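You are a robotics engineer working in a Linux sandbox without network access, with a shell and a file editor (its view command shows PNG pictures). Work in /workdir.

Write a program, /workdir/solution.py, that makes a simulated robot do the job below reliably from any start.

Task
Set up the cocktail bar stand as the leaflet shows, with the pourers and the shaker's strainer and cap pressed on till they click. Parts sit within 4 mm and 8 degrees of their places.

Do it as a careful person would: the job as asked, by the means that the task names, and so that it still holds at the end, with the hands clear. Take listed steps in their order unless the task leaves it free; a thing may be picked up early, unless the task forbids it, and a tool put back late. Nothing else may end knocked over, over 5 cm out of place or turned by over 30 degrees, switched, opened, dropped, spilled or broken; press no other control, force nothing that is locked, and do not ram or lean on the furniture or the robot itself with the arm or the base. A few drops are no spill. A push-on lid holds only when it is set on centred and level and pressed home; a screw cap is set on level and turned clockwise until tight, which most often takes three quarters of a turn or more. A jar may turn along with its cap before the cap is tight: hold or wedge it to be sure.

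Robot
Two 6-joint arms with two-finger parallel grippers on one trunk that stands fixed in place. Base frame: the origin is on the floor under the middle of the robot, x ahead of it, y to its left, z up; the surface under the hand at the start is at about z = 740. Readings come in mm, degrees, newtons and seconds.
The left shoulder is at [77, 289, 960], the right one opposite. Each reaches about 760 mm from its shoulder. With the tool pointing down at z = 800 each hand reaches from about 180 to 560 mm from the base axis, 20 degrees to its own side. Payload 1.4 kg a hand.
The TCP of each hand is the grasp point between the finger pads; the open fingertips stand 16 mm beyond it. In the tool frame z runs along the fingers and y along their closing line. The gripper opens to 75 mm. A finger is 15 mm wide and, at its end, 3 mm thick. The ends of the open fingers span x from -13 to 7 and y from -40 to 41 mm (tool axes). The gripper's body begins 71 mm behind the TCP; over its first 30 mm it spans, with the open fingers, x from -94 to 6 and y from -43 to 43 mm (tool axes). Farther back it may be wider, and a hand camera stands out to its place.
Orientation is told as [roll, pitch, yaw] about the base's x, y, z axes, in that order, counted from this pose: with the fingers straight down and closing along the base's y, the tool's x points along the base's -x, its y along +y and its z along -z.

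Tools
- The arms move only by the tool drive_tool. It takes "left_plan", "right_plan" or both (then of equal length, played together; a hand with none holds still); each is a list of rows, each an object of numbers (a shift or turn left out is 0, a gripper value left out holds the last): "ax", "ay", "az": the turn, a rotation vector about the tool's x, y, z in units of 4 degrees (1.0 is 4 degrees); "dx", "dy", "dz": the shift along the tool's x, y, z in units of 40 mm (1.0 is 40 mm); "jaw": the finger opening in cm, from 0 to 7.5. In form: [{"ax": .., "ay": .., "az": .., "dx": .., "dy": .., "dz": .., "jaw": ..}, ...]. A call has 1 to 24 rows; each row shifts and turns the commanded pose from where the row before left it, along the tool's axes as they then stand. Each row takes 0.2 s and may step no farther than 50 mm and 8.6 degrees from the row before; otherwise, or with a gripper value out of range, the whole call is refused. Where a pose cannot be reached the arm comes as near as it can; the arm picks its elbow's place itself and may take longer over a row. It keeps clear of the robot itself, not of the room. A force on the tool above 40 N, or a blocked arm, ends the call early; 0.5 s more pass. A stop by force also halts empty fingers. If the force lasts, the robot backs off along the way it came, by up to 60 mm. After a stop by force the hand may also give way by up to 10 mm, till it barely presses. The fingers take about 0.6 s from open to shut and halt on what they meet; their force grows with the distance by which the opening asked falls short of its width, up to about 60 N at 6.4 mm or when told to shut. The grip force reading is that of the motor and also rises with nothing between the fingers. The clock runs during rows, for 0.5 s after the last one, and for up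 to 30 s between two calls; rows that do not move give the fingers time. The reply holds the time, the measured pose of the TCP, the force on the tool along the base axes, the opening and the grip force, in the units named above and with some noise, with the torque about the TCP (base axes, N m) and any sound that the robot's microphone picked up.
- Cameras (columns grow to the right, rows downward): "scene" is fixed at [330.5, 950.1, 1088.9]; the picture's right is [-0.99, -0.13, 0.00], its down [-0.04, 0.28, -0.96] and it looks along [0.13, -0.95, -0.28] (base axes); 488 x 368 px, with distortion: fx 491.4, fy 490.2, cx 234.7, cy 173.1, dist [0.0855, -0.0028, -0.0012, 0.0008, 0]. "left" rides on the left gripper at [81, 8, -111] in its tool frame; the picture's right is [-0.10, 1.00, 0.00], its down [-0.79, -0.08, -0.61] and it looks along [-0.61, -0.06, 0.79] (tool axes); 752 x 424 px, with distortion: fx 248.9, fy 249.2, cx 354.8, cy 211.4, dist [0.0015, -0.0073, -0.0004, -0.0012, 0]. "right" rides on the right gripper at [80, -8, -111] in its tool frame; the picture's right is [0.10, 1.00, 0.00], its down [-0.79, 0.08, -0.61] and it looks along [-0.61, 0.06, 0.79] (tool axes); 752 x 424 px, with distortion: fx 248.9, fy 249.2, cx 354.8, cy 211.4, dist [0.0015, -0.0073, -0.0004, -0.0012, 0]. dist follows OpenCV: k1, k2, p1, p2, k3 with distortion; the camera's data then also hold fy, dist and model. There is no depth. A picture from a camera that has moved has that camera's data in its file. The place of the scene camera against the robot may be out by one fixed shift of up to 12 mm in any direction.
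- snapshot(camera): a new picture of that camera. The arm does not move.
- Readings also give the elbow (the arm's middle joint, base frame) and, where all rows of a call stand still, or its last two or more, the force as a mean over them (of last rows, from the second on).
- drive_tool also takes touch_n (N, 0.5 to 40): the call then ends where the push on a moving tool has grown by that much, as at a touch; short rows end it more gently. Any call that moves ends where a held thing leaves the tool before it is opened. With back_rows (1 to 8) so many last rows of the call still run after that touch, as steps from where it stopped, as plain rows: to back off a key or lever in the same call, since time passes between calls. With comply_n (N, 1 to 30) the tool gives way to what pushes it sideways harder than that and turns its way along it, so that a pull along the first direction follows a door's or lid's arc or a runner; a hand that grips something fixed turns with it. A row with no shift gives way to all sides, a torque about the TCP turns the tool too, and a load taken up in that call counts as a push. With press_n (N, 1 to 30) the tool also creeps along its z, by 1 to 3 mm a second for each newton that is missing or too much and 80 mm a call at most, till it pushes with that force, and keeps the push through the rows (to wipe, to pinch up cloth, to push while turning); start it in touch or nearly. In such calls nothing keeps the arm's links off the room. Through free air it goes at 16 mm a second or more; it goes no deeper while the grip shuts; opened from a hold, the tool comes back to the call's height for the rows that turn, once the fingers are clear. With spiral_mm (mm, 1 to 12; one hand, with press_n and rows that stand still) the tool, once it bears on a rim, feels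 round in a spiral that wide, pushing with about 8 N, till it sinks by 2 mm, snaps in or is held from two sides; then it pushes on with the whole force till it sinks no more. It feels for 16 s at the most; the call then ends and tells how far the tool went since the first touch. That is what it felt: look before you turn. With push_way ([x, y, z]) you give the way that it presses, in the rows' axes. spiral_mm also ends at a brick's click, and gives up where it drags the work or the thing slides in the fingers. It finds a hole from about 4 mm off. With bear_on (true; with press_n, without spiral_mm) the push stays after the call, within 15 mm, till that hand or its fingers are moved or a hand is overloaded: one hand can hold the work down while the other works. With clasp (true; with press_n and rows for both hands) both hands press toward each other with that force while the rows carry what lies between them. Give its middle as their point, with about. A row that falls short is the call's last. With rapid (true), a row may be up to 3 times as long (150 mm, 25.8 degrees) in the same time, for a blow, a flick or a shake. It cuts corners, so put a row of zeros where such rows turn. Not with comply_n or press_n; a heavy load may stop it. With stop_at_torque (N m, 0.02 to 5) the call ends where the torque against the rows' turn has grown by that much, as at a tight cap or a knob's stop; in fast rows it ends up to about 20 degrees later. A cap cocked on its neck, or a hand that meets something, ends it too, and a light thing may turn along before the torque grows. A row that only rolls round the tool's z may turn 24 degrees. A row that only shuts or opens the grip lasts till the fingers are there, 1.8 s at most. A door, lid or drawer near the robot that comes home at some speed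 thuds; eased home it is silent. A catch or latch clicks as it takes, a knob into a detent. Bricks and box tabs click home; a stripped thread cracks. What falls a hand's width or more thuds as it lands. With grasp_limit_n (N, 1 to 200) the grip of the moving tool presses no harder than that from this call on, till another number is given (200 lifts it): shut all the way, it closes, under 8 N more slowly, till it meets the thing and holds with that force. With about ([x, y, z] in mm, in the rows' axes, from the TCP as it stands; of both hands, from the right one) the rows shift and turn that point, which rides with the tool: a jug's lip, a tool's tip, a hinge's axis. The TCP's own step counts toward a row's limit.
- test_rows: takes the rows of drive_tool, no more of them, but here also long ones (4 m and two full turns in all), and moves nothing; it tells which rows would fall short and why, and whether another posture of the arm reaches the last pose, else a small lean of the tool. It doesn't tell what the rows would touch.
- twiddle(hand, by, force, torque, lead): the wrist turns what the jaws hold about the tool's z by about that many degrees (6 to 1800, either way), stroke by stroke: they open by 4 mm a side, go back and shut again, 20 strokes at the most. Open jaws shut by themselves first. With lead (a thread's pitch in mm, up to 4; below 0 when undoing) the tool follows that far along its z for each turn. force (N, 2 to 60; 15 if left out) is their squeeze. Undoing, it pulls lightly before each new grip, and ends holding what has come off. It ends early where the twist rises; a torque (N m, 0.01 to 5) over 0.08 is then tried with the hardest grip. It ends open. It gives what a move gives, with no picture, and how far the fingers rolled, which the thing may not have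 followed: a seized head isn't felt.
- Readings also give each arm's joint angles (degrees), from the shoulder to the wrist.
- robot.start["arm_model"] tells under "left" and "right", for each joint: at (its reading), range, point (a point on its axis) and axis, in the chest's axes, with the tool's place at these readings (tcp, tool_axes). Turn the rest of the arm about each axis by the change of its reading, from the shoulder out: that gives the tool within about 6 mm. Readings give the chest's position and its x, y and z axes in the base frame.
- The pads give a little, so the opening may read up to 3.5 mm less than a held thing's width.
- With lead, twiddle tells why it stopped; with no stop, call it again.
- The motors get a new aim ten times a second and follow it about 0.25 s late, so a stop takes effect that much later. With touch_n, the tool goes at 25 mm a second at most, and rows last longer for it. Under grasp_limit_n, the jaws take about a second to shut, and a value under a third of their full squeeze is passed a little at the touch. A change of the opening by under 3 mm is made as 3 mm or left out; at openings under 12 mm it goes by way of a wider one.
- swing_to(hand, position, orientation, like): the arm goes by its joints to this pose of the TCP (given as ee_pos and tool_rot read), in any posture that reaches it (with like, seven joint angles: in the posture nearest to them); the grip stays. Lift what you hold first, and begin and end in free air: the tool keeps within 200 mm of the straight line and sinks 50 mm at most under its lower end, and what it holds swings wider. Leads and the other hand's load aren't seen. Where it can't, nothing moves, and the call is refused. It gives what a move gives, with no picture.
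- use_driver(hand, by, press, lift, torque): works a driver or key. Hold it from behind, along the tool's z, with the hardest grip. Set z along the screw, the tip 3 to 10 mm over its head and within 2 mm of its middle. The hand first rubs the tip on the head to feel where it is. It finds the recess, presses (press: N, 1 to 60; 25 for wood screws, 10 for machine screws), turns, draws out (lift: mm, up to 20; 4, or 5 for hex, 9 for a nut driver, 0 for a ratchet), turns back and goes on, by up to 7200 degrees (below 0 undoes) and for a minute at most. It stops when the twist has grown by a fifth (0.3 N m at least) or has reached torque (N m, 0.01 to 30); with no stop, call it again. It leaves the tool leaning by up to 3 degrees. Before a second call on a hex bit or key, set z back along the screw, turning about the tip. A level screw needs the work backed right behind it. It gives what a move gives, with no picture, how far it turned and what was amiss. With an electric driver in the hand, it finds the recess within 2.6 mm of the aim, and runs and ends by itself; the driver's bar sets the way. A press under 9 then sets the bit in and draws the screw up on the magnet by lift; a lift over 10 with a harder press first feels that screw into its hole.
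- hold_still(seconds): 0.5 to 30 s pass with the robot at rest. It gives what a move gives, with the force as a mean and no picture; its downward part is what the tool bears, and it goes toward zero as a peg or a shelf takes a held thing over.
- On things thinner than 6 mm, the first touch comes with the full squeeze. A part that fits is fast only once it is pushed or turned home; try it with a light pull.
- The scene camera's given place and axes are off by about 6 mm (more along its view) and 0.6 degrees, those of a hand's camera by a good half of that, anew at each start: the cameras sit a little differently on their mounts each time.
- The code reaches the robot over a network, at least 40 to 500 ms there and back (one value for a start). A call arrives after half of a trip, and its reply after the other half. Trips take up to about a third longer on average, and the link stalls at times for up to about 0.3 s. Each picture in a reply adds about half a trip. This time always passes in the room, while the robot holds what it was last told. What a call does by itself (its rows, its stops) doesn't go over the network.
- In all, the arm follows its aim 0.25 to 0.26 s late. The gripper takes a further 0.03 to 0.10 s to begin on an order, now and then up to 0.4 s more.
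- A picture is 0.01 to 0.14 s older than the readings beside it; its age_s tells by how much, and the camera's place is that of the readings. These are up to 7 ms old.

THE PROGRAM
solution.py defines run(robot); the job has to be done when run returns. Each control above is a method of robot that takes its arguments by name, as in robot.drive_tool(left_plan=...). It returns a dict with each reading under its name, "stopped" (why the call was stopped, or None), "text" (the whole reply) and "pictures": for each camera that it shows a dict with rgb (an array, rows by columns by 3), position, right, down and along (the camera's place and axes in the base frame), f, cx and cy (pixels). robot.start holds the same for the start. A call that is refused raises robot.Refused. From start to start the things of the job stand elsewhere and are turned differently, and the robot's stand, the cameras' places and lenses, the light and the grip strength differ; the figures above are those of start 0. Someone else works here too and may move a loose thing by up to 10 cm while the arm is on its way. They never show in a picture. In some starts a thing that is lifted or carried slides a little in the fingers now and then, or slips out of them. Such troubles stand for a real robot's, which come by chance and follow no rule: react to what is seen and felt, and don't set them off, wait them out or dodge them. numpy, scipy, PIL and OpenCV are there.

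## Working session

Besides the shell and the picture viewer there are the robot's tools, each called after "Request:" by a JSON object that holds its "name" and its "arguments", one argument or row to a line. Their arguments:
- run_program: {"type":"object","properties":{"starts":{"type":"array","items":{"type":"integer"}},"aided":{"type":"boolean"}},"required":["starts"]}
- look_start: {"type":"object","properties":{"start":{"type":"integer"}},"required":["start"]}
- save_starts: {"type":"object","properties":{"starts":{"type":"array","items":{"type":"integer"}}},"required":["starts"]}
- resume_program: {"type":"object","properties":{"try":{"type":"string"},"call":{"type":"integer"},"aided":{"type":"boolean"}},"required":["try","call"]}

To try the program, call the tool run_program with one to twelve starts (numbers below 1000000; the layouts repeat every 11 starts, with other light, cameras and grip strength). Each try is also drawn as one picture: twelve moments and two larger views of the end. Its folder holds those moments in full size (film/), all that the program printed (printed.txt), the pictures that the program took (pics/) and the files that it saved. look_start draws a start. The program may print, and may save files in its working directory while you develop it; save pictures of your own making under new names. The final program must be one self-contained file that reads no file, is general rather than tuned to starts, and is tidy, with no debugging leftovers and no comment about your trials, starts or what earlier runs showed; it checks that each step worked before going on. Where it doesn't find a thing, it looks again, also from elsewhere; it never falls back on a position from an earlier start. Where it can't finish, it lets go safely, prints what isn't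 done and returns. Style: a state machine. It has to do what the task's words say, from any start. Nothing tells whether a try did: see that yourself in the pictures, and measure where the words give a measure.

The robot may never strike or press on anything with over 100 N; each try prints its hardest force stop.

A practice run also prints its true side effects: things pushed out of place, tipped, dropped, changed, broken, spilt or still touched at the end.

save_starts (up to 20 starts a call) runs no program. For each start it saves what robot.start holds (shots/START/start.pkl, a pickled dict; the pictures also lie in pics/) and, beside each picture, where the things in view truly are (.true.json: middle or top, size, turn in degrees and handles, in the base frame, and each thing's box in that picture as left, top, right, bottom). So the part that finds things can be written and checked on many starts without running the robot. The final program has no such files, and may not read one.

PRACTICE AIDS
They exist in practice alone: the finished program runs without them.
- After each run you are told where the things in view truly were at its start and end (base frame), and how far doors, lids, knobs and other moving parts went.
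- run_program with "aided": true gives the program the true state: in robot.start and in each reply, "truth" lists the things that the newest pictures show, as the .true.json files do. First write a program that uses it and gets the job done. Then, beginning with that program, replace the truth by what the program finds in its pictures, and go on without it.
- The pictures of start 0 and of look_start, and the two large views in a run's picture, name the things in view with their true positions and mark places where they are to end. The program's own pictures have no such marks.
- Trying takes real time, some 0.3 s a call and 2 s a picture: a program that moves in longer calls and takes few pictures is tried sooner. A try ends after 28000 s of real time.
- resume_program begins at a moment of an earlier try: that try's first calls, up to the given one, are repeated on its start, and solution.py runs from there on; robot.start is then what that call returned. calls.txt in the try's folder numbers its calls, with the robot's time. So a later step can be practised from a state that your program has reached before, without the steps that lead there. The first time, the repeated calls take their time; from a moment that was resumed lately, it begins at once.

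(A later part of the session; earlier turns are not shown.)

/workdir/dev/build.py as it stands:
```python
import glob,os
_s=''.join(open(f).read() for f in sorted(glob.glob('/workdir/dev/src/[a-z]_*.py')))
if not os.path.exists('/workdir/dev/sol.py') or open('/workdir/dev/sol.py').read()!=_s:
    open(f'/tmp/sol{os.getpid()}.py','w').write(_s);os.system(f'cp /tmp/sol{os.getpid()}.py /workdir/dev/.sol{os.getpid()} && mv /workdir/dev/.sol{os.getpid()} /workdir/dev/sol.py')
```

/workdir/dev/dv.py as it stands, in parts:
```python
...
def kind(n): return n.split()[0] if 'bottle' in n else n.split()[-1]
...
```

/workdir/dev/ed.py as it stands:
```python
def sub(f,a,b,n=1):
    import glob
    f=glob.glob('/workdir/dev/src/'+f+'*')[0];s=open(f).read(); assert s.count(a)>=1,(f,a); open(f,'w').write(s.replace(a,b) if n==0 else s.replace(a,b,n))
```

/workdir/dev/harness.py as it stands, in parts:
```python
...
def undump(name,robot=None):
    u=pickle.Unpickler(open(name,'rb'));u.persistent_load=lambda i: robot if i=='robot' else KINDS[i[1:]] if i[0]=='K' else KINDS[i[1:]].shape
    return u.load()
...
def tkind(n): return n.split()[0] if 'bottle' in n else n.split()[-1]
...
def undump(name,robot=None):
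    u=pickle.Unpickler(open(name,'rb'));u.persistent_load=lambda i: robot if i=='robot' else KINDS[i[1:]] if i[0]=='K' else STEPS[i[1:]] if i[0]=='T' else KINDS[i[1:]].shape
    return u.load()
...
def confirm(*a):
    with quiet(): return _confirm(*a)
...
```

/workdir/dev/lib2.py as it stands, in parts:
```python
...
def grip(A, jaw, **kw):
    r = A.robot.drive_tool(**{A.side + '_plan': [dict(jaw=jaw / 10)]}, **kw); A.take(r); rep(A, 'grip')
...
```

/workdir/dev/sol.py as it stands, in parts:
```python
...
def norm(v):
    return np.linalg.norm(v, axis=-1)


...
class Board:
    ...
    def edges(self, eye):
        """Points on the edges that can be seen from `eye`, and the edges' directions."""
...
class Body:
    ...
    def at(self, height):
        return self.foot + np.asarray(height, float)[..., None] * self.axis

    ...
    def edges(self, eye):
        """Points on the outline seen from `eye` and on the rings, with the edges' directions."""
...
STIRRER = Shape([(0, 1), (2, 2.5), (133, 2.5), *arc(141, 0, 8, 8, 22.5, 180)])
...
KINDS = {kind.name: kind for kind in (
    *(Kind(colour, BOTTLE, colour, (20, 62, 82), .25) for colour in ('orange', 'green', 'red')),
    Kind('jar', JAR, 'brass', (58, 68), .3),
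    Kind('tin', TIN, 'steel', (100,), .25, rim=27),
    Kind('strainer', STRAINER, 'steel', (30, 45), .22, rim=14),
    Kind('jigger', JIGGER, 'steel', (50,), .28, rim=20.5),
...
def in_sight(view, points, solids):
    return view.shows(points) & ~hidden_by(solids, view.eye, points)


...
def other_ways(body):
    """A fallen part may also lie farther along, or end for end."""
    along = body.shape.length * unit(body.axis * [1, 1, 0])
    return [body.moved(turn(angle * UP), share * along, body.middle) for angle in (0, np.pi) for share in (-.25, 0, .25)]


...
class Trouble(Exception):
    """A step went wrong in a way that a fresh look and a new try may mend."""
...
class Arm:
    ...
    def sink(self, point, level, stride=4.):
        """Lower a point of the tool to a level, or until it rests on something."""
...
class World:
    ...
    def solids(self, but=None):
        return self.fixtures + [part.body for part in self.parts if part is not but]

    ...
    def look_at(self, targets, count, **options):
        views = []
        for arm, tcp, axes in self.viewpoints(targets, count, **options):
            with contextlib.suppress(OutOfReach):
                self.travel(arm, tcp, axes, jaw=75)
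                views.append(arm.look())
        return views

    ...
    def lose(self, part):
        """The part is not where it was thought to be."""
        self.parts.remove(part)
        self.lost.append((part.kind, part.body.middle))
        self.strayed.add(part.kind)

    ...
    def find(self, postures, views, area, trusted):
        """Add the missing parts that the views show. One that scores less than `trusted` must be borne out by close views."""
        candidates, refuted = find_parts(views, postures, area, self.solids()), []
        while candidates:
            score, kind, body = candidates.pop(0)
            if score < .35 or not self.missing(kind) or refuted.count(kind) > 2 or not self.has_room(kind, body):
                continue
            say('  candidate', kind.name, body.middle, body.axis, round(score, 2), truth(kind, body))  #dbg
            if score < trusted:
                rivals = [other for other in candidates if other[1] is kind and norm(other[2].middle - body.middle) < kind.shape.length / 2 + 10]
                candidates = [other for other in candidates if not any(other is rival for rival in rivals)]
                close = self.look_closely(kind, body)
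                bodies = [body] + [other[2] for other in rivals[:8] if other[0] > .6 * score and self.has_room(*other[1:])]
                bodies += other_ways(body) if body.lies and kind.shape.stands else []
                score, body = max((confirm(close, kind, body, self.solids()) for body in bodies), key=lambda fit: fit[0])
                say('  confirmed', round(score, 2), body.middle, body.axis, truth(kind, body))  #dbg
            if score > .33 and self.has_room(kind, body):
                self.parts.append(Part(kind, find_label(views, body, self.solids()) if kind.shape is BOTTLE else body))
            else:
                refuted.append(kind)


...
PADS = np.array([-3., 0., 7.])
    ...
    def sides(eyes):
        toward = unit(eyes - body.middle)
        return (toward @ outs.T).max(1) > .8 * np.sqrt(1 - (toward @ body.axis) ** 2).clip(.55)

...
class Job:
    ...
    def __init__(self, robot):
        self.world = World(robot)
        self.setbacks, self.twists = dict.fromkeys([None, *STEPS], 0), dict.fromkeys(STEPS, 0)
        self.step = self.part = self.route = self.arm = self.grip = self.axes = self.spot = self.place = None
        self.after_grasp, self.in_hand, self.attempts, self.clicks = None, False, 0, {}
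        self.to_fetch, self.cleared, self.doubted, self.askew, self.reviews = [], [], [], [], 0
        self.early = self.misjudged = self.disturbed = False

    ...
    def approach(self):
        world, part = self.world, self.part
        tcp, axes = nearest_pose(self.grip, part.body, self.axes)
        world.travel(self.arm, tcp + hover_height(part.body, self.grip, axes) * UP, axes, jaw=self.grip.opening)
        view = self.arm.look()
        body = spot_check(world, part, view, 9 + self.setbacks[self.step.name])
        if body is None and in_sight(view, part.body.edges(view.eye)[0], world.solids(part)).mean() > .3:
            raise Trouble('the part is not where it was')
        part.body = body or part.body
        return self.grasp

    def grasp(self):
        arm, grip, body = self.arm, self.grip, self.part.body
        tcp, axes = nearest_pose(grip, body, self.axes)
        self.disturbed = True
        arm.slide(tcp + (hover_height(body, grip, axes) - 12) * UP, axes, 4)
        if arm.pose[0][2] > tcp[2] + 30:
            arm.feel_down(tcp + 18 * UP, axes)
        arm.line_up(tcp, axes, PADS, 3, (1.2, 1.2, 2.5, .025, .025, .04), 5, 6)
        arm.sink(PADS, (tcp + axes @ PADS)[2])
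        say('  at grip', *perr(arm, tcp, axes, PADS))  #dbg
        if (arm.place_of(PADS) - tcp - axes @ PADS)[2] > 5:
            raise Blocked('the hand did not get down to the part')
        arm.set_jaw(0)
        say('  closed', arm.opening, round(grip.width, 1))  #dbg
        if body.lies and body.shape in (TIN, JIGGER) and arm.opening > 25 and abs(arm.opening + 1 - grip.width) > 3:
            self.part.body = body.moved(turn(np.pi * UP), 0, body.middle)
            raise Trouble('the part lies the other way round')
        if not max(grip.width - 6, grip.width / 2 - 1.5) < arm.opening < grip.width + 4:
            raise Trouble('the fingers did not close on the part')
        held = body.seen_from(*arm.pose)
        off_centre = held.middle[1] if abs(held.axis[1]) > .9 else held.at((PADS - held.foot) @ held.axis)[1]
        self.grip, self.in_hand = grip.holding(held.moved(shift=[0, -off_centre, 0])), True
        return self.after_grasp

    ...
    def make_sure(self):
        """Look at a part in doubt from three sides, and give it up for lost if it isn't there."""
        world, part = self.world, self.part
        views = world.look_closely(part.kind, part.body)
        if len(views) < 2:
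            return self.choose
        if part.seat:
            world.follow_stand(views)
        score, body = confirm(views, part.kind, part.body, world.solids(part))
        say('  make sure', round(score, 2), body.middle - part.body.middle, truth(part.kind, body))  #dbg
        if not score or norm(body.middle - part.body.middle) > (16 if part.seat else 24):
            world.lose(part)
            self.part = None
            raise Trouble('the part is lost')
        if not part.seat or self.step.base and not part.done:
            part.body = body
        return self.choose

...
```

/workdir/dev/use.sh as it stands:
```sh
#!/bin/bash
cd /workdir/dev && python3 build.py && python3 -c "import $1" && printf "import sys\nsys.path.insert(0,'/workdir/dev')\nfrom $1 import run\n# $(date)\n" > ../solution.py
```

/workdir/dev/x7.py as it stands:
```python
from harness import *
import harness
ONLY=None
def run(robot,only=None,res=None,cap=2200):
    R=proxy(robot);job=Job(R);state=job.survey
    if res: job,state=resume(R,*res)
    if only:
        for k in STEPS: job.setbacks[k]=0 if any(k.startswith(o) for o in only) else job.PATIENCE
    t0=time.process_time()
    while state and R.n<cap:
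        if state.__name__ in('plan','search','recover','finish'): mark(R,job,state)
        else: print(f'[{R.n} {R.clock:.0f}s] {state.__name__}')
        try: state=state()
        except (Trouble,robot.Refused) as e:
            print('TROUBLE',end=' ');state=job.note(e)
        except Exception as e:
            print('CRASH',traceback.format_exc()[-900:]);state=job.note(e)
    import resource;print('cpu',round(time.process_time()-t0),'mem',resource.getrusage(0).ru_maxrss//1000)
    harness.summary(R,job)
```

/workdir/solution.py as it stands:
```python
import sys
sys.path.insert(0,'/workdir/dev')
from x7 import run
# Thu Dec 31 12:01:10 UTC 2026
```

```bash
cd /workdir/runs; python3 - <<'E'
import glob,re
for f in sorted(glob.glob('04[0-4]*/printed.txt')):
    step=None;out=[]
    for l in open(f):
        m=re.match(r'(\S.*?) cost |TROUBLE ([^:]*):',l)
        if m: step=m.group(1) or m.group(2)
        m=re.match(r'  make sure (\S+) .*T\[(.*?)\].*tilt(\d+)',l)
        if m:
            d=sum(int(x)**2 for x in m.group(2).split(','))**.5
            if float(m.group(1))<.75 or d>16: out.append(f'{step}:{m.group(1)}/d{d:.0f}/t{m.group(3)}')
    if out: print(f[:12],' '.join(out))
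print()
for f in sorted(glob.glob('04[0-4]*/printed.txt')):
    out=[]
    for l in open(f):
        m=re.match(r'  candidate (\S+)',l)
        if m:k=m.group(1)
        m=re.match(r'  confirmed (\S+) .*T\[(.*?)\].*tilt(\d+)',l)
        if m and k in('stirrer','pick','muddler'):
            d=sum(int(x)**2 for x in m.group(2).split(','))**.5
            if (float(m.group(1))<.75 and d<16) or (d>16 and float(m.group(1))>.3): out.append(f'{k}:{m.group(1)}/d{d:.0f}/t{m.group(3)}')
    if out: print(f[:12],' '.join(out))
E
```

```text
040_start18/ red pourer:0/d213/t90 red pourer:0.72/d6/t90 red pourer:0.66/d8/t90 tin:0/d86/t0 stirrer:0/d122/t115
040_start21/ stirrer:0.68/d5/t4 stirrer:0.57/d1/t4
043_start13/ green pourer:0/d65/t90 tin:0/d43/t87 jar:0/d27/t90
043_start14/ strainer:0.63/d9/t0 pick 4:0/d210/t2
043_start20/ red pourer:0/d97/t90 strainer:1.17/d19/t117 strainer:0.45/d4/t117 strainer:1.14/d17/t117 strainer:0.33/d12/t117
043_start27/ green pourer:0/d52/t90 stirrer:0.68/d11/t3
043_start29/ red pourer:0.58/d5/t90
043_start32/ orange:0.61/d8/t180 orange:0.66/d4/t180
044_start110 jar:0/d68/t0
044_start111 green pourer:0/d53/t90
044_start114 jigger:0/d54/t84
044_start115 tin:0/d102/t0
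044_start117 red pourer:0.58/d3/t90 red pourer:0.62/d4/t90 red pourer:0.61/d4/t90
044_start118 jigger:0.0/d142/t84 stirrer:0.22/d184/t88 stirrer:0.25/d188/t88 stirrer:0.22/d178/t88 stirrer:0.26/d167/t88 stirrer:0/d160/t88 stirrer:0.7/d9/t88
044_start119 green pourer:0/d100/t90 stirrer:0/d82/t87
044_start120 stirrer:0.69/d4/t2

040_start1/p stirrer:0.53/d10/t2
040_start18/ stirrer:0.65/d5/t2 stirrer:0.32/d71/t115 stirrer:0.31/d205/t115 stirrer:0.51/d58/t115 stirrer:0.41/d344/t115 stirrer:0.34/d262/t115 stirrer:0.39/d292/t115
040_start21/ stirrer:0.6/d5/t2
040_start8/p stirrer:0.58/d6/t2
040_start9/p stirrer:0.63/d4/t5
043_start13/ stirrer:0.59/d4/t2
043_start14/ stirrer:0.55/d8/t2 pick:0.58/d503/t2 muddler:1.02/d17/t90 pick:0.69/d56/t3 pick:0.63/d131/t3
043_start20/ stirrer:0.72/d4/t2
043_start27/ stirrer:0.6/d14/t5
043_start29/ stirrer:0.65/d7/t2
044_start110 stirrer:0.63/d5/t2
044_start111 stirrer:0.68/d14/t2
044_start112 stirrer:0.73/d2/t2
044_start113 stirrer:0.41/d3/t2
044_start114 stirrer:0.53/d4/t2
044_start116 stirrer:0.74/d5/t2
044_start117 stirrer:0.72/d5/t2
044_start118 stirrer:0.0/d4/t88 stirrer:0.36/d186/t88 stirrer:0.26/d14/t88
044_start119 stirrer:0.67/d5/t2 stirrer:0.36/d69/t87
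```

```bash
cd /workdir/dev; cat > /tmp/e3.py <<'E'
from ed import sub
sub('l','''        arm.sink(PADS, (tcp + axes @ PADS)[2])
''','''        arm.sink(PADS, (tcp + axes @ PADS)[2] - 2.5 * grip.rough)
''')
sub('l','''self.axes = self.spot = self.place = None
''','''self.axes = self.spot = self.place = self.vouched = None
''')
sub('l','''        if body is None and in_sight(view, part.body.edges(view.eye)[0], world.solids(part)).mean() > .3:
            raise Trouble('the part is not where it was')
        part.body = body or part.body
''','''        if body is None and part is not self.vouched and in_sight(view, part.body.edges(view.eye)[0], world.solids(part)).mean() > .3:
            raise Trouble('the part is not where it was')
        part.body, self.vouched = body or part.body, None
''')
sub('l','''        if not score or norm(body.middle - part.body.middle) > (16 if part.seat else 24):
            world.lose(part)
            self.part = None
            raise Trouble('the part is lost')
''','''        off = norm(body.middle - part.body.middle)
        if (not score or off > 16) if part.seat else (score < .3 or off > 24):
            world.lose(part)
            self.part = None
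            raise Trouble('the part is lost')
        self.vouched = part if off < 7 else None
''')
sub('l','''        """Look at a part in doubt from three sides, and give it up for lost if it isn't there."""''',
'''        """Look at a part in doubt from three sides. That either vouches for its place, corrects it, or gives it up for lost."""''')
sub('i','''        views = []
        for distances in ((180, 270), (260, 400)):
            if len(views) < 3:
                views += self.look_at(body.at(kind.heights[-1:]), 3''','''        views, heights = [], np.linspace(0, kind.shape.length, 3) if body.lies else kind.heights[-1:]
        for distances in ((180, 270), (260, 400)):
            if len(views) < 3:
                views += self.look_at(body.at(heights), 3''')
sub('i','if body.lies and kind.shape.stands else []','if body.lies and not kind.lies else []')
sub('i','''            if score > .33 and self.has_room''','''            if score > (.55 if body.lies and kind.shape is STIRRER else .33) and self.has_room''')
sub('e','for share in (-.25, 0, .25)]','for share in np.arange(-2, 3) / 8]')
E
PYTHONPATH=. ./py /tmp/e3.py; python3 build.py; cat > t13.py <<'E'
"""flip test on stored close views"""
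from harness import *
import glob
sol.truth=lambda *a:0;sol.say=lambda *a:0;sol.keep=lambda *a,**k:0
for run in ('044_start118','044_start119','040_start18'):
    G={}
    for f in sorted(glob.glob(f'/workdir/runs/{run}/views/*_sight_stirrer.pkl'),key=lambda f:int(f.split('/')[-1].split('_')[0])):
        v=undump(f)
        if v.was.lies: G.setdefault(v.call,[]).append(v)
    for call,V in G.items():
        U=[];
        for v in V:
            if not any(norm(v.eye-u.eye)<1 for u in U): U.append(v)
        if len(U)<2: continue
        b=V[0].was;T=[t for t in V[0].truth or [] if tkind(t['name'])=='stirrer']
        r=[confirm(U,KINDS['stirrer'],x,V[0].solids) for x in [b]+other_ways(b)]
        s,bb=max(r,key=lambda x:x[0])
        print(run,call,len(U),'was',b.middle,b.axis,'%.2f'%r[0][0],'best %.2f'%s,bb.middle,bb.axis,[np.array(t['centre'])-bb.middle for t in T])
E
./py t13.py
```

```text
044_start118 1188 3 was [ 663.1 -237.6  745.4] [-1.  -0.3  0. ] 0.00 best 0.78 [ 654.8 -242.8  744.7] [1.  0.3 0. ] [array([8.2, 3.8, 1.3])]
044_start118 1195 3 was [ 486.9 -270.1  769.4] [-0.1 -1.   0. ] 0.00 best 0.20 [ 494.9 -234.1  769.9] [-0. -1.  0.] [array([168.1,  -4.9, -23.9])]
044_start118 1209 3 was [ 481.8 -274.5  767.8] [ 0. -1. -0.] 0.22 best 0.46 [ 484.3 -276.   759.1] [-0.1 -1.   0.1] [array([178.7,  37. , -13.1])]
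044_start118 1229 3 was [ 483.  -275.5  760.8] [-0.1 -1.   0. ] 0.26 best 0.37 [ 483.6 -277.3  766. ] [-0.  -1.  -0.2] [array([179.4,  38.3, -20. ])]
044_start118 1245 3 was [ 480.1 -277.6  767.2] [-0.  -1.  -0.1] 0.00 best 0.43 [ 481.4 -277.2  768.2] [ 0.  -1.  -0.1] [array([181.6,  38.2, -22.2])]
044_start118 1259 2 was [ 491.  -276.4  774.1] [-0.1 -1.  -0.1] 0.25 best 0.25 [ 502.8 -278.9  774.4] [-0.2 -1.  -0.1] [array([160.2,  39.9, -28.4])]
044_start118 1281 2 was [ 510.6 -280.7  774.6] [-0.4 -0.9 -0.1] 0.00 best 0.00 [ 510.6 -280.7  774.6] [-0.4 -0.9 -0.1] [array([152.4,  41.7, -28.6])]
044_start118 1298 3 was [ 671.6 -239.9  745.4] [-1.  -0.2  0. ] 0.31 best 0.41 [ 653.  -243.8  743.1] [1.  0.3 0. ] [array([10. ,  4.8,  2.9])]
044_start118 1305 3 was [ 484.5 -272.8  767.1] [-0.1 -1.   0.1] 0.00 best 0.00 [ 487.7 -274.9  767.1] [-0.1 -1.   0.1] [array([175.3,  35.9, -21.1])]
044_start118 1332 3 was [ 654.4 -242.3  745.4] [1.  0.3 0. ] 0.99 best 0.99 [ 655.  -242.5  744. ] [1.  0.3 0. ] [array([8. , 3.5, 2. ])]
044_start118 1338 3 was [ 654.5 -243.1  745.8] [1.  0.3 0. ] 0.66 best 0.71 [ 654.9 -244.   741.5] [1.  0.3 0.1] [array([8.1, 5. , 4.5])]
044_start118 1345 3 was [ 654.6 -243.2  742.7] [1.  0.3 0.1] 0.86 best 0.87 [ 655.7 -244.   742.7] [1.  0.3 0. ] [array([7.3, 5. , 3.3])]
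044_start119 852 3 was [476.6  33.5 775.4] [-0.9 -0.4  0. ] 0.00 best 0.84 [463.3  26.7 774.1] [0.9 0.3 0.1] [array([ 2.7, -3.7,  2.9])]
044_start119 874 2 was [418.4  86.2 773.6] [-0.1 -1.   0. ] 0.00 best 0.00 [418.4  86.2 773.6] [-0.1 -1.   0. ] [array([ 48.6, -66.2,   3.4])]
044_start119 891 3 was [461.7  22.2 775.4] [0.9 0.4 0. ] 1.08 best 1.08 [463.7  21.4 776.7] [0.9 0.4 0.1] [array([ 3.3, -1.4,  0.3])]
044_start119 902 3 was [464.4  20.9 776.1] [0.9 0.4 0.1] 1.08 best 1.09 [465.   21.1 775.6] [0.9 0.4 0. ] [array([ 2. , -1.1,  1.4])]
044_start119 911 3 was [464.6  21.5 775.8] [0.9 0.4 0. ] 0.99 best 1.00 [465.3  20.2 775.5] [0.9 0.4 0. ] [array([ 1.7, -0.2,  1.5])]
044_start119 922 3 was [466.1  20.5 775.7] [0.9 0.4 0. ] 1.02 best 1.02 [468.   23.8 774.7] [0.9 0.4 0. ] [array([-1. , -3.8,  2.3])]
044_start119 931 3 was [466.6  23.7 775.3] [0.9 0.4 0. ] 0.97 best 0.97 [466.3  22.3 775. ] [0.9 0.4 0.1] [array([ 0.7, -2.3,  2. ])]
044_start119 940 3 was [466.1  22.2 774.9] [0.9 0.4 0.1] 1.05 best 1.05 [466.8  24.5 776.5] [0.9 0.4 0. ] [array([ 0.2, -4.5,  0.5])]
044_start119 950 3 was [466.9  24.6 776.4] [0.9 0.4 0. ] 1.04 best 1.04 [466.3  22.2 775.9] [0.9 0.4 0.1] [array([ 0.7, -2.2,  1.1])]
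040_start18 762 3 was [497.7   2.9 775.4] [-0.3 -1.   0. ] 0.00 best 0.33 [501.5  36.8 774.3] [0.3 0.9 0. ] [array([ 70.5, -41.8,   2.7])]
040_start18 770 3 was [ 562.3 -221.5  769.4] [0.3 1.  0. ] 0.00 best 0.00 [ 562.3 -221.5  769.4] [0.3 1.  0. ] [array([  9.7, 216.5,   7.6])]
040_start18 778 3 was [572.7  62.9 775.4] [-0.3 -1.   0. ] 0.33 best 0.33 [569.   62.5 771. ] [-0.2 -1.   0.1] [array([  3. , -67.5,   6. ])]
040_start18 801 3 was [ 561.5 -286.8  769.4] [0. 1. 0.] 0.00 best 0.31 [ 557.4 -330.   767.7] [-0.1 -1.   0.1] [array([ 14.6, 325. ,   9.3])]
040_start18 808 3 was [ 608.3 -215.5  769.4] [0.3 1.  0. ] 0.00 best 0.19 [ 620.2 -203.5  780.3] [-0.5 -0.9 -0.1] [array([-48.2, 198.5,  -3.3])]
040_start18 815 3 was [495.7   3.9 775.4] [-0.3 -1.   0. ] 0.00 best 0.30 [506.9  38.9 774.6] [0.2 1.  0. ] [array([ 65.1, -43.9,   2.4])]
040_start18 853 3 was [693.8 340.6 745.4] [ 0.3 -1.   0. ] 0.31 best 0.42 [705.2 311.6 742.7] [ 0.1 -1.   0.1] [array([-133.2, -316.6,   34.3])]
040_start18 859 3 was [668.  237.4 745.4] [0.7 0.7 0. ] 0.21 best 0.41 [696.9 190.7 756.2] [ 0.2  1.  -0. ] [array([-124.9, -195.7,   20.8])]
040_start18 868 3 was [ 608.8 -214.8  769.4] [0.3 1.  0. ] 0.00 best 0.00 [ 608.8 -214.8  769.4] [0.3 1.  0. ] [array([-36.8, 209.8,   7.6])]
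040_start18 907 3 was [793.5 363.6 745.4] [-0.9 -0.5  0. ] 0.00 best 0.00 [793.5 363.6 745.4] [-0.9 -0.5  0. ] [array([-221.5, -368.6,   31.6])]
040_start18 916 3 was [ 568.  -188.1  769.4] [-0. -1.  0.] 0.32 best 0.32 [ 606.2 -193.9  770. ] [-0.3 -0.9  0. ] [array([-34.2, 188.9,   7. ])]
040_start18 923 3 was [451.7  -5.  775.4] [ 0.5 -0.9  0. ] 0.22 best 0.24 [432.   35.5 775. ] [ 0.4 -0.9  0. ] [array([140. , -40.5,   2. ])]
040_start18 962 3 was [668.  -57.1 769.4] [-0. -1.  0.] 0.22 best 0.27 [695.8 -26.  772.7] [-0.2 -1.   0. ] [array([-123.8,   21. ,    4.3])]
040_start18 969 3 was [ 537.2 -145.1  775.4] [-0.5  0.9  0. ] 0.00 best 0.22 [ 586.5 -177.4  778.3] [-0.7  0.7 -0. ] [array([-14.5, 172.4,  -1.3])]
040_start18 976 3 was [504.  -21.1 775.4] [-0. -1.  0.] 0.00 best 0.25 [480.5 -40.2 774.8] [ 0.1 -1.   0.1] [array([91.5, 35.2,  2.2])]
040_start18 1012 3 was [683.7 254.9 745.4] [0.5 0.9 0. ] 0.41 best 0.43 [710.8 192.5 747.1] [0.1 1.  0.1] [array([-138.8, -197.5,   29.9])]
040_start18 1020 3 was [ 556.  -287.1  769.4] [-0. -1.  0.] 0.00 best 0.00 [ 556.  -287.1  769.4] [-0. -1.  0.] [array([ 16. , 282.1,   7.6])]
040_start18 1027 3 was [ 534.2 -141.1  775.4] [-0.5  0.9  0. ] 0.31 best 0.31 [ 549.6 -140.7  783.6] [-0.5  0.9 -0. ] [array([ 22.4, 135.7,  -6.6])]
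```

```bash
cd /workdir/dev; time ./py mock.py 036_start3 65 3 0.004 > /tmp/mock.log 2>&1; grep -c . /tmp/mock.log; grep "TROUBLE\|CRASH\|Not done\|set up\|setbacks\|Error" /tmp/mock.log | cut -c1-160 | tail -20
```

```text
53
The stand is set up.
real	3m34.136s
user	4m55.300s
sys	0m4.443s
```

```bash
cd /workdir/dev; sed -i "s/^DROPS=.*/DROPS={7:['stirrer','pick 2'],8:['stirrer','pick 1','jigger'],9:['stirrer','muddler','pick 4'],4:['red pourer','stirrer','pick 3'],6:['orange pourer','cap','stirrer','pick 1']}/" x13.py; ./use.sh x13; cat ../solution.py
```

```text
import sys
sys.path.insert(0,'/workdir/dev')
from x13 import run
# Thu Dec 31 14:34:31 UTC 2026
```

Request:
{"name": "run_program", "arguments": {
  "starts": [117,129,130,125,127],
  "aided": true
}}

```text
start 117: the program ran to its end; ended at 3246 s after 1878 calls; force stops 0; side effects: none; picture: runs/045_start117/film.png
truly, at the start (base frame, mm): orange bitters bottle middle [357.0, -38.0, 787.0], turned 77.0 degrees; green bitters bottle middle [454.0, 409.0, 787.0], turned -166.0 degrees; red bitters bottle middle [493.0, 290.0, 787.0], turned 93.0 degrees; olive pick middle [579.0, -303.0, 789.0], turned -95.0 degrees; olive pick middle [575.0, -347.0, 789.0], turned -95.0 degrees; olive pick middle [646.0, -156.0, 789.0], turned -95.0 degrees; olive pick middle [639.0, -201.0, 789.0], turned -95.0 degrees; steel stirrer middle [638.0, -264.0, 819.0], turned -95.0 degrees; wooden muddler middle [630.0, -330.0, 815.0], turned -95.0 degrees; olive jar middle [300.0, 66.0, 774.0], turned -106.0 degrees; steel jigger middle [316.0, 365.0, 765.0], turned -80.0 degrees; shaker tin middle [638.0, 0.0, 790.0], turned -155.0 degrees; brass pourer middle [380.0, -357.0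, 750.0], turned -73.0 degrees; brass pourer middle [657.0, -378.0, 750.0], turned 39.0 degrees; brass pourer middle [463.0, -415.0, 750.0], turned 110.0 degrees; shaker strainer middle [366.0, -191.0, 762.0], turned 172.0 degrees
truly, at the end (base frame, mm): orange bitters bottle middle [536.0, 172.0, 803.0], turned -91.0 degrees; green bitters bottle middle [536.0, 108.0, 803.0], turned -92.0 degrees; red bitters bottle middle [536.0, 43.0, 803.0], turned -89.0 degrees; olive pick middle [462.0, 153.0, 791.0], turned -105.0 degrees; olive pick middle [459.0, 86.0, 791.0], turned 77.0 degrees; olive pick middle [462.0, 120.0, 791.0], turned -61.0 degrees; olive pick middle [461.0, 187.0, 791.0], turned -78.0 degrees; steel stirrer middle [641.0, -263.0, 761.0], turned -98.0 degrees; wooden muddler middle [538.0, -9.0, 819.0], turned -31.0 degrees; olive jar middle [462.0, 25.0, 792.0], turned -68.0 degrees; steel jigger middle [458.0, -76.0, 785.0], turned -158.0 degrees; shaker tin middle [534.0, -70.0, 808.0], turned -155.0 degrees; brass pourer middle [536.0, 172.0, 861.0], turned -175.0 degrees; brass pourer middle [536.0, 43.0, 861.0], turned 167.0 degrees; brass pourer middle [536.0, 108.0, 861.0], turned -161.0 degrees; shaker strainer middle [534.0, -70.0, 871.0], turned 163.0 degrees
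p': 1, 'stirrer': 10, 'muddler': 2, 'pick 1': 4, 'pick 2': 3, 'pick 3': 2} calls 1878 clock 3245.5
.............................................................................................................................................................................................................................................................................................................................................................................................................................................................................................................................................................................................................................................................................................................................................................................................................................................................................................................................................................................................................................................................................................................................................................................................................................................................................................................................................................................................................................................................................................................................................................................................................................................................................................................................................................................................................................................................................................................................................................................................................................................................................................................................................................................................................................................................................................................................................................................................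...................................................................................................

start 129: the program ran to its end; ended at 2769 s after 1575 calls; force stops 0; side effects: none; picture: runs/045_start129/film.png
truly, at the start (base frame, mm): orange bitters bottle middle [317.0, 124.0, 787.0], turned -2.0 degrees; green bitters bottle middle [340.0, 333.0, 787.0], turned 10.0 degrees; red bitters bottle middle [671.0, 410.0, 787.0], turned 82.0 degrees; olive pick middle [507.0, -285.0, 789.0], turned -98.0 degrees; olive pick middle [502.0, -329.0, 789.0], turned -98.0 degrees; olive pick middle [582.0, -142.0, 789.0], turned -98.0 degrees; olive pick middle [573.0, -187.0, 789.0], turned -98.0 degrees; steel stirrer middle [568.0, -249.0, 819.0], turned -98.0 degrees; wooden muddler middle [557.0, -315.0, 815.0], turned -98.0 degrees; olive jar middle [346.0, 524.0, 774.0], turned 11.0 degrees; steel jigger middle [487.0, 485.0, 765.0], turned -28.0 degrees; shaker tin middle [650.0, 128.0, 790.0], turned -110.0 degrees; brass pourer middle [389.0, -45.0, 750.0], turned 61.0 degrees; brass pourer middle [650.0, 41.0, 750.0], turned 48.0 degrees; brass pourer middle [639.0, -311.0, 750.0], turned 165.0 degrees; shaker strainer middle [423.0, -369.0, 762.0], turned -125.0 degrees
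truly, at the end (base frame, mm): orange bitters bottle middle [535.0, 222.0, 803.0], turned -88.0 degrees; green bitters bottle middle [535.0, 158.0, 803.0], turned -90.0 degrees; red bitters bottle middle [536.0, 94.0, 803.0], turned -88.0 degrees; olive pick middle [461.0, 203.0, 791.0], turned -37.0 degrees; olive pick middle [462.0, 170.0, 791.0], turned -55.0 degrees; olive pick middle [461.0, 237.0, 791.0], turned -76.0 degrees; olive pick middle [461.0, 135.0, 791.0], turned 101.0 degrees; steel stirrer middle [460.0, 25.0, 819.0], turned -78.0 degrees; wooden muddler middle [538.0, 40.0, 819.0], turned -79.0 degrees; olive jar middle [461.0, 76.0, 792.0], turned -59.0 degrees; steel jigger middle [459.0, -26.0, 785.0], turned -144.0 degrees; shaker tin middle [534.0, -20.0, 808.0], turned -132.0 degrees; brass pourer middle [535.0, 222.0, 861.0], turned 103.0 degrees; brass pourer middle [535.0, 158.0, 861.0], turned -61.0 degrees; brass pourer middle [536.0, 94.0, 861.0], turned 162.0 degrees; shaker strainer middle [534.0, -20.0, 871.0], turned -106.0 degrees
 set up.
cpu 349 mem 631
setbacks {'jigger': 1, 'stirrer': 1, 'pick 1': 1} calls 1575 clock 2768.9
............................................................................................................................................................................................................................................................................................................................................................................................................................................................................................................................................................................................................................................................................................................................................................................................................................................................................................................................................................................................................................................................................................................................................................................................................................................................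....................................................................................................................................................................................................................................................................................................................................................................................................................................................................................................................................................................................................................................................................................................................................................................................................................................................................................................................................................................................................................................................................................................................................................................................................................................

start 130: the program ran to its end; ended at 3320 s after 1811 calls; force stops 0; side effects: none; picture: runs/045_start130/film.png
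truly, at the start (base frame, mm): orange bitters bottle middle [453.0, 463.0, 787.0], turned 104.0 degrees; green bitters bottle middle [372.0, 318.0, 787.0], turned -135.0 degrees; red bitters bottle middle [335.0, 91.0, 787.0], turned -91.0 degrees; olive pick middle [587.0, -285.0, 789.0], turned -89.0 degrees; olive pick middle [588.0, -329.0, 789.0], turned -89.0 degrees; olive pick middle [639.0, -132.0, 789.0], turned -89.0 degrees; olive pick middle [637.0, -177.0, 789.0], turned -89.0 degrees; steel stirrer middle [642.0, -239.0, 819.0], turned -89.0 degrees; wooden muddler middle [641.0, -306.0, 815.0], turned -89.0 degrees; olive jar middle [327.0, 443.0, 774.0], turned 16.0 degrees; steel jigger middle [487.0, 373.0, 765.0], turned -8.0 degrees; shaker tin middle [458.0, -116.0, 790.0], turned -97.0 degrees; brass pourer middle [394.0, -21.0, 750.0], turned 161.0 degrees; brass pourer middle [368.0, -77.0, 750.0], turned 84.0 degrees; brass pourer middle [608.0, -51.0, 750.0], turned 121.0 degrees; shaker strainer middle [285.0, -243.0, 762.0], turned 9.0 degrees
truly, at the end (base frame, mm): orange bitters bottle middle [536.0, 223.0, 803.0], turned -87.0 degrees; green bitters bottle middle [535.0, 158.0, 803.0], turned -87.0 degrees; red bitters bottle middle [535.0, 94.0, 803.0], turned -86.0 degrees; olive pick middle [460.0, 204.0, 791.0], turned -49.0 degrees; olive pick middle [462.0, 235.0, 791.0], turned -70.0 degrees; olive pick middle [458.0, 132.0, 791.0], turned 5.0 degrees; olive pick middle [462.0, 170.0, 791.0], turned -44.0 degrees; steel stirrer middle [696.0, -169.0, 761.0], turned 80.0 degrees; wooden muddler middle [538.0, 41.0, 819.0], turned 24.0 degrees; olive jar middle [461.0, 76.0, 792.0], turned -93.0 degrees; steel jigger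 middle [458.0, -26.0, 785.0], turned -30.0 degrees; shaker tin middle [534.0, -20.0, 808.0], turned -117.0 degrees; brass pourer middle [535.0, 158.0, 861.0], turned -163.0 degrees; brass pourer middle [536.0, 223.0, 861.0], turned -123.0 degrees; brass pourer middle [535.0, 94.0, 861.0], turned 108.0 degrees; shaker strainer middle [534.0, -20.0, 871.0], turned 50.0 degrees
urer': 1, 'cap': 2, 'stirrer': 14, 'muddler': 2, 'pick 3': 1, 'pick 4': 2} calls 1811 clock 3320.1
..................................................................................................................................................................................................................................................................................................................................................................................................................................................................................................................................................................................................................................................................................................................................................................................................................................................................................................................................................................................................................................................................................................................................................................................................................................................................................................................................................................................................................................................................................................................................................................................................................................................................................................................................................................................................................................................................................................................................................................................................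..............................................................................................................................................................................................................................................................................................................................................................................................................................................................................................

start 125: the program ran to its end; ended at 2440 s after 1369 calls; force stops 0; side effects: none; picture: runs/045_start125/film.png
truly, at the start (base frame, mm): orange bitters bottle middle [427.0, 520.0, 787.0], turned -104.0 degrees; green bitters bottle middle [507.0, 527.0, 787.0], turned 113.0 degrees; red bitters bottle middle [405.0, 371.0, 787.0], turned 85.0 degrees; olive pick middle [462.0, -247.0, 789.0], turned -93.0 degrees; olive pick middle [460.0, -291.0, 789.0], turned -93.0 degrees; olive pick middle [523.0, -98.0, 789.0], turned -93.0 degrees; olive pick middle [519.0, -143.0, 789.0], turned -93.0 degrees; steel stirrer middle [519.0, -205.0, 819.0], turned -93.0 degrees; wooden muddler middle [514.0, -272.0, 815.0], turned -93.0 degrees; olive jar middle [325.0, 481.0, 774.0], turned -80.0 degrees; steel jigger middle [536.0, 354.0, 765.0], turned 171.0 degrees; shaker tin middle [204.0, -236.0, 790.0], turned 161.0 degrees; brass pourer middle [606.0, 120.0, 750.0], turned 52.0 degrees; brass pourer middle [308.0, 95.0, 750.0], turned -106.0 degrees; brass pourer middle [385.0, -39.0, 750.0], turned 66.0 degrees; shaker strainer middle [600.0, -115.0, 762.0], turned -104.0 degrees
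truly, at the end (base frame, mm): orange bitters bottle middle [486.0, 272.0, 803.0], turned -91.0 degrees; green bitters bottle middle [486.0, 208.0, 803.0], turned -89.0 degrees; red bitters bottle middle [486.0, 144.0, 803.0], turned -92.0 degrees; olive pick middle [410.0, 219.0, 791.0], turned -62.0 degrees; olive pick middle [410.0, 185.0, 791.0], turned 6.0 degrees; olive pick middle [410.0, 288.0, 791.0], turned -79.0 degrees; olive pick middle [411.0, 253.0, 791.0], turned -29.0 degrees; steel stirrer middle [412.0, 74.0, 819.0], turned -46.0 degrees; wooden muddler middle [489.0, 90.0, 819.0], turned -59.0 degrees; olive jar middle [411.0, 126.0, 792.0], turned 170.0 degrees; steel jigger middle [408.0, 24.0, 785.0], turned 148.0 degrees; shaker tin middle [484.0, 30.0, 808.0], turned 79.0 degrees; brass pourer middle [486.0, 144.0, 861.0], turned -37.0 degrees; brass pourer middle [486.0, 272.0, 861.0], turned 158.0 degrees; brass pourer middle [486.0, 208.0, 861.0], turned -88.0 degrees; shaker strainer middle [484.0, 30.0, 871.0], turned -86.0 degrees
3
setbacks {'green pourer': 2, 'red pourer': 1, 'stirrer': 1, 'pick 3': 1} calls 1369 clock 2439.9
..................................................................................................................................................................................................................................................................................................................................................................................................................................................................................................................................................................................................................................................................................................................................................................................................................................................................................................................................................................................................................................................................................................................................................................................................................................................................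..............................................................................................................................................................................................................................................................................................................................................................................................................................................................................................................................................................................................................................................................................................................................................................................................................................................................................................................................................................................................................................................................................................................................................................................................................................

start 127: the program ran to its end; ended at 2538 s after 1480 calls; force stops 0; side effects: none; picture: runs/045_start127/film.png
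truly, at the start (base frame, mm): orange bitters bottle middle [416.0, 266.0, 787.0], turned 174.0 degrees; green bitters bottle middle [720.0, 388.0, 787.0], turned -112.0 degrees; red bitters bottle middle [473.0, 367.0, 787.0], turned 150.0 degrees; olive pick middle [528.0, -338.0, 789.0], turned -81.0 degrees; olive pick middle [535.0, -381.0, 789.0], turned -81.0 degrees; olive pick middle [558.0, -179.0, 789.0], turned -81.0 degrees; olive pick middle [562.0, -225.0, 789.0], turned -81.0 degrees; steel stirrer middle [576.0, -285.0, 819.0], turned -81.0 degrees; wooden muddler middle [584.0, -352.0, 815.0], turned -81.0 degrees; olive jar middle [429.0, 548.0, 774.0], turned 95.0 degrees; steel jigger middle [580.0, 309.0, 765.0], turned 160.0 degrees; shaker tin middle [290.0, -429.0, 790.0], turned 140.0 degrees; brass pourer middle [631.0, -46.0, 750.0], turned -174.0 degrees; brass pourer middle [663.0, -291.0, 750.0], turned 13.0 degrees; brass pourer middle [344.0, -313.0, 750.0], turned 140.0 degrees; shaker strainer middle [417.0, -173.0, 762.0], turned -179.0 degrees
truly, at the end (base frame, mm): orange bitters bottle middle [536.0, 172.0, 803.0], turned -86.0 degrees; green bitters bottle middle [535.0, 108.0, 803.0], turned -91.0 degrees; red bitters bottle middle [536.0, 45.0, 803.0], turned -90.0 degrees; olive pick middle [462.0, 152.0, 791.0], turned -33.0 degrees; olive pick middle [461.0, 187.0, 791.0], turned -61.0 degrees; olive pick middle [462.0, 120.0, 791.0], turned -55.0 degrees; olive pick middle [458.0, 83.0, 791.0], turned -134.0 degrees; steel stirrer middle [463.0, -31.0, 819.0], turned 79.0 degrees; wooden muddler middle [537.0, -10.0, 819.0], turned -59.0 degrees; olive jar middle [461.0, 26.0, 792.0], turned 96.0 degrees;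 steel jigger middle [457.0, -76.0, 785.0], turned -170.0 degrees; shaker tin middle [534.0, -70.0, 808.0], turned -139.0 degrees; brass pourer middle [536.0, 45.0, 861.0], turned -89.0 degrees; brass pourer middle [535.0, 108.0, 861.0], turned 165.0 degrees; brass pourer middle [536.0, 172.0, 861.0], turned 38.0 degrees; shaker strainer middle [534.0, -70.0, 871.0], turned 172.0 degrees
orange pourer': 1, 'green pourer': 2, 'cap': 1, 'stirrer': 1, 'pick 1': 2} calls 1480 clock 2538.3
......................................................................................................................................................................................................................................................................................................................................................................................................................................................................................................................................................................................................................................................................................................................................................................................................................................................................................................................................................................................................................................................................................................................................................................................................................................................................................................................................................................................................................................................................................................................................................................................................................................................................................................................................................................................................................................................................................................................................................................................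..........................................................................................................................................................................................................................................................................................................................................................................................................................................................................................................
```

```bash
cd /workdir/runs; for s in 117 129 130 125 127; do echo "== $s"; grep "TROUBLE\|CRASH\|DROP\|SWUNG\|SLID" 045_start$s/printed.txt | cut -c1-110 | sed 's/; the commanded.*//' | uniq -c | tr '\n' ';' | sed 's/  */ /g; s/TROUBLE //g; s/in hand //g'; echo; done
```

```text
== 117
 1 orange pourer: the part is not where it was; 1 orange pourer: the part is lost; 1 cap: the fingers slide on the part; 1 DROP stirrer [ 559.5 -255.8 840.7]; 1 stirrer: forced drop; 3 stirrer: the part was not found; 1 muddler: the part is not where it was; 1 muddler: the part is lost; 1 pick 1: the part is not where it was; 1 pick 1: the part is lost; 1 pick 1: the part is not where it was; 1 pick 1: the part is lost; 1 DROP pick 2 [ 559.9 -269.7 938.4]; 1 pick 2: forced drop; 1 pick 2: the part is not where it was; 1 pick 2: the part is lost; 1 pick 3: the part is not where it was; 1 pick 3: the part is lost;
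== 129
 1 0.0 SLID 0.037; 1 0.0 SWUNG 0.064; 1 0.085 SWUNG 0.096; 1 DROP jigger [392.2 482.3 841.7]; 1 jigger: forced drop; 1 DROP stirrer [451.7 17.4 793. ]; 1 stirrer: forced drop; 1 0.116 SWUNG 0.137; 1 DROP pick 1 [605.9 -52.6 922.3]; 1 pick 1: forced drop;
== 130
 1 orange: stopped in row 6 (left hand): the held thing left the tool; 1 red pourer: the part is not where it was; 1 0.083 SWUNG 0.088; 1 0.082 SWUNG 0.087; 2 cap: stopped in row 7 (right hand): the arm was blocked (hand on something outside); 1 DROP stirrer [576.2 -80.6 935.7]; 1 stirrer: forced drop; 12 stirrer: there is no spot for the part in this grip; 1 stirrer: stopped in row 1 (right hand): the held thing left the tool; 1 DROP muddler [553.5 49.9 797.5]; 1 muddler: forced drop; 1 muddler: the part is lost; 1 pick 3: the part is not where it was; 1 DROP pick 4 [469.2 131.5 829.7]; 1 pick 4: forced drop; 1 pick 4: stopped in row 1 (left hand): the held thing left the tool;
== 125
 2 green pourer: there is no room to work the part in; 1 DROP red pourer [238.1 51.3 983.3]; 1 red pourer: forced drop; 1 DROP stirrer [440.8 -39.1 870.6]; 1 stirrer: forced drop; 1 DROP pick 3 [ 519.7 -215.5 911.8]; 1 pick 3: forced drop;
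== 127
 1 DROP orange pourer [318.8 -87.8 916.7]; 1 orange pourer: forced drop; 1 green pourer: the part is not where it was; 1 green pourer: the part is lost; 1 DROP cap [480.5 -54.4 957. ]; 1 cap: forced drop; 1 DROP stirrer [337.8 -27.8 902.3]; 1 stirrer: forced drop; 1 DROP pick 1 [458.5 184.3 835.7]; 1 pick 1: forced drop; 1 pick 1: the part is lost;
```

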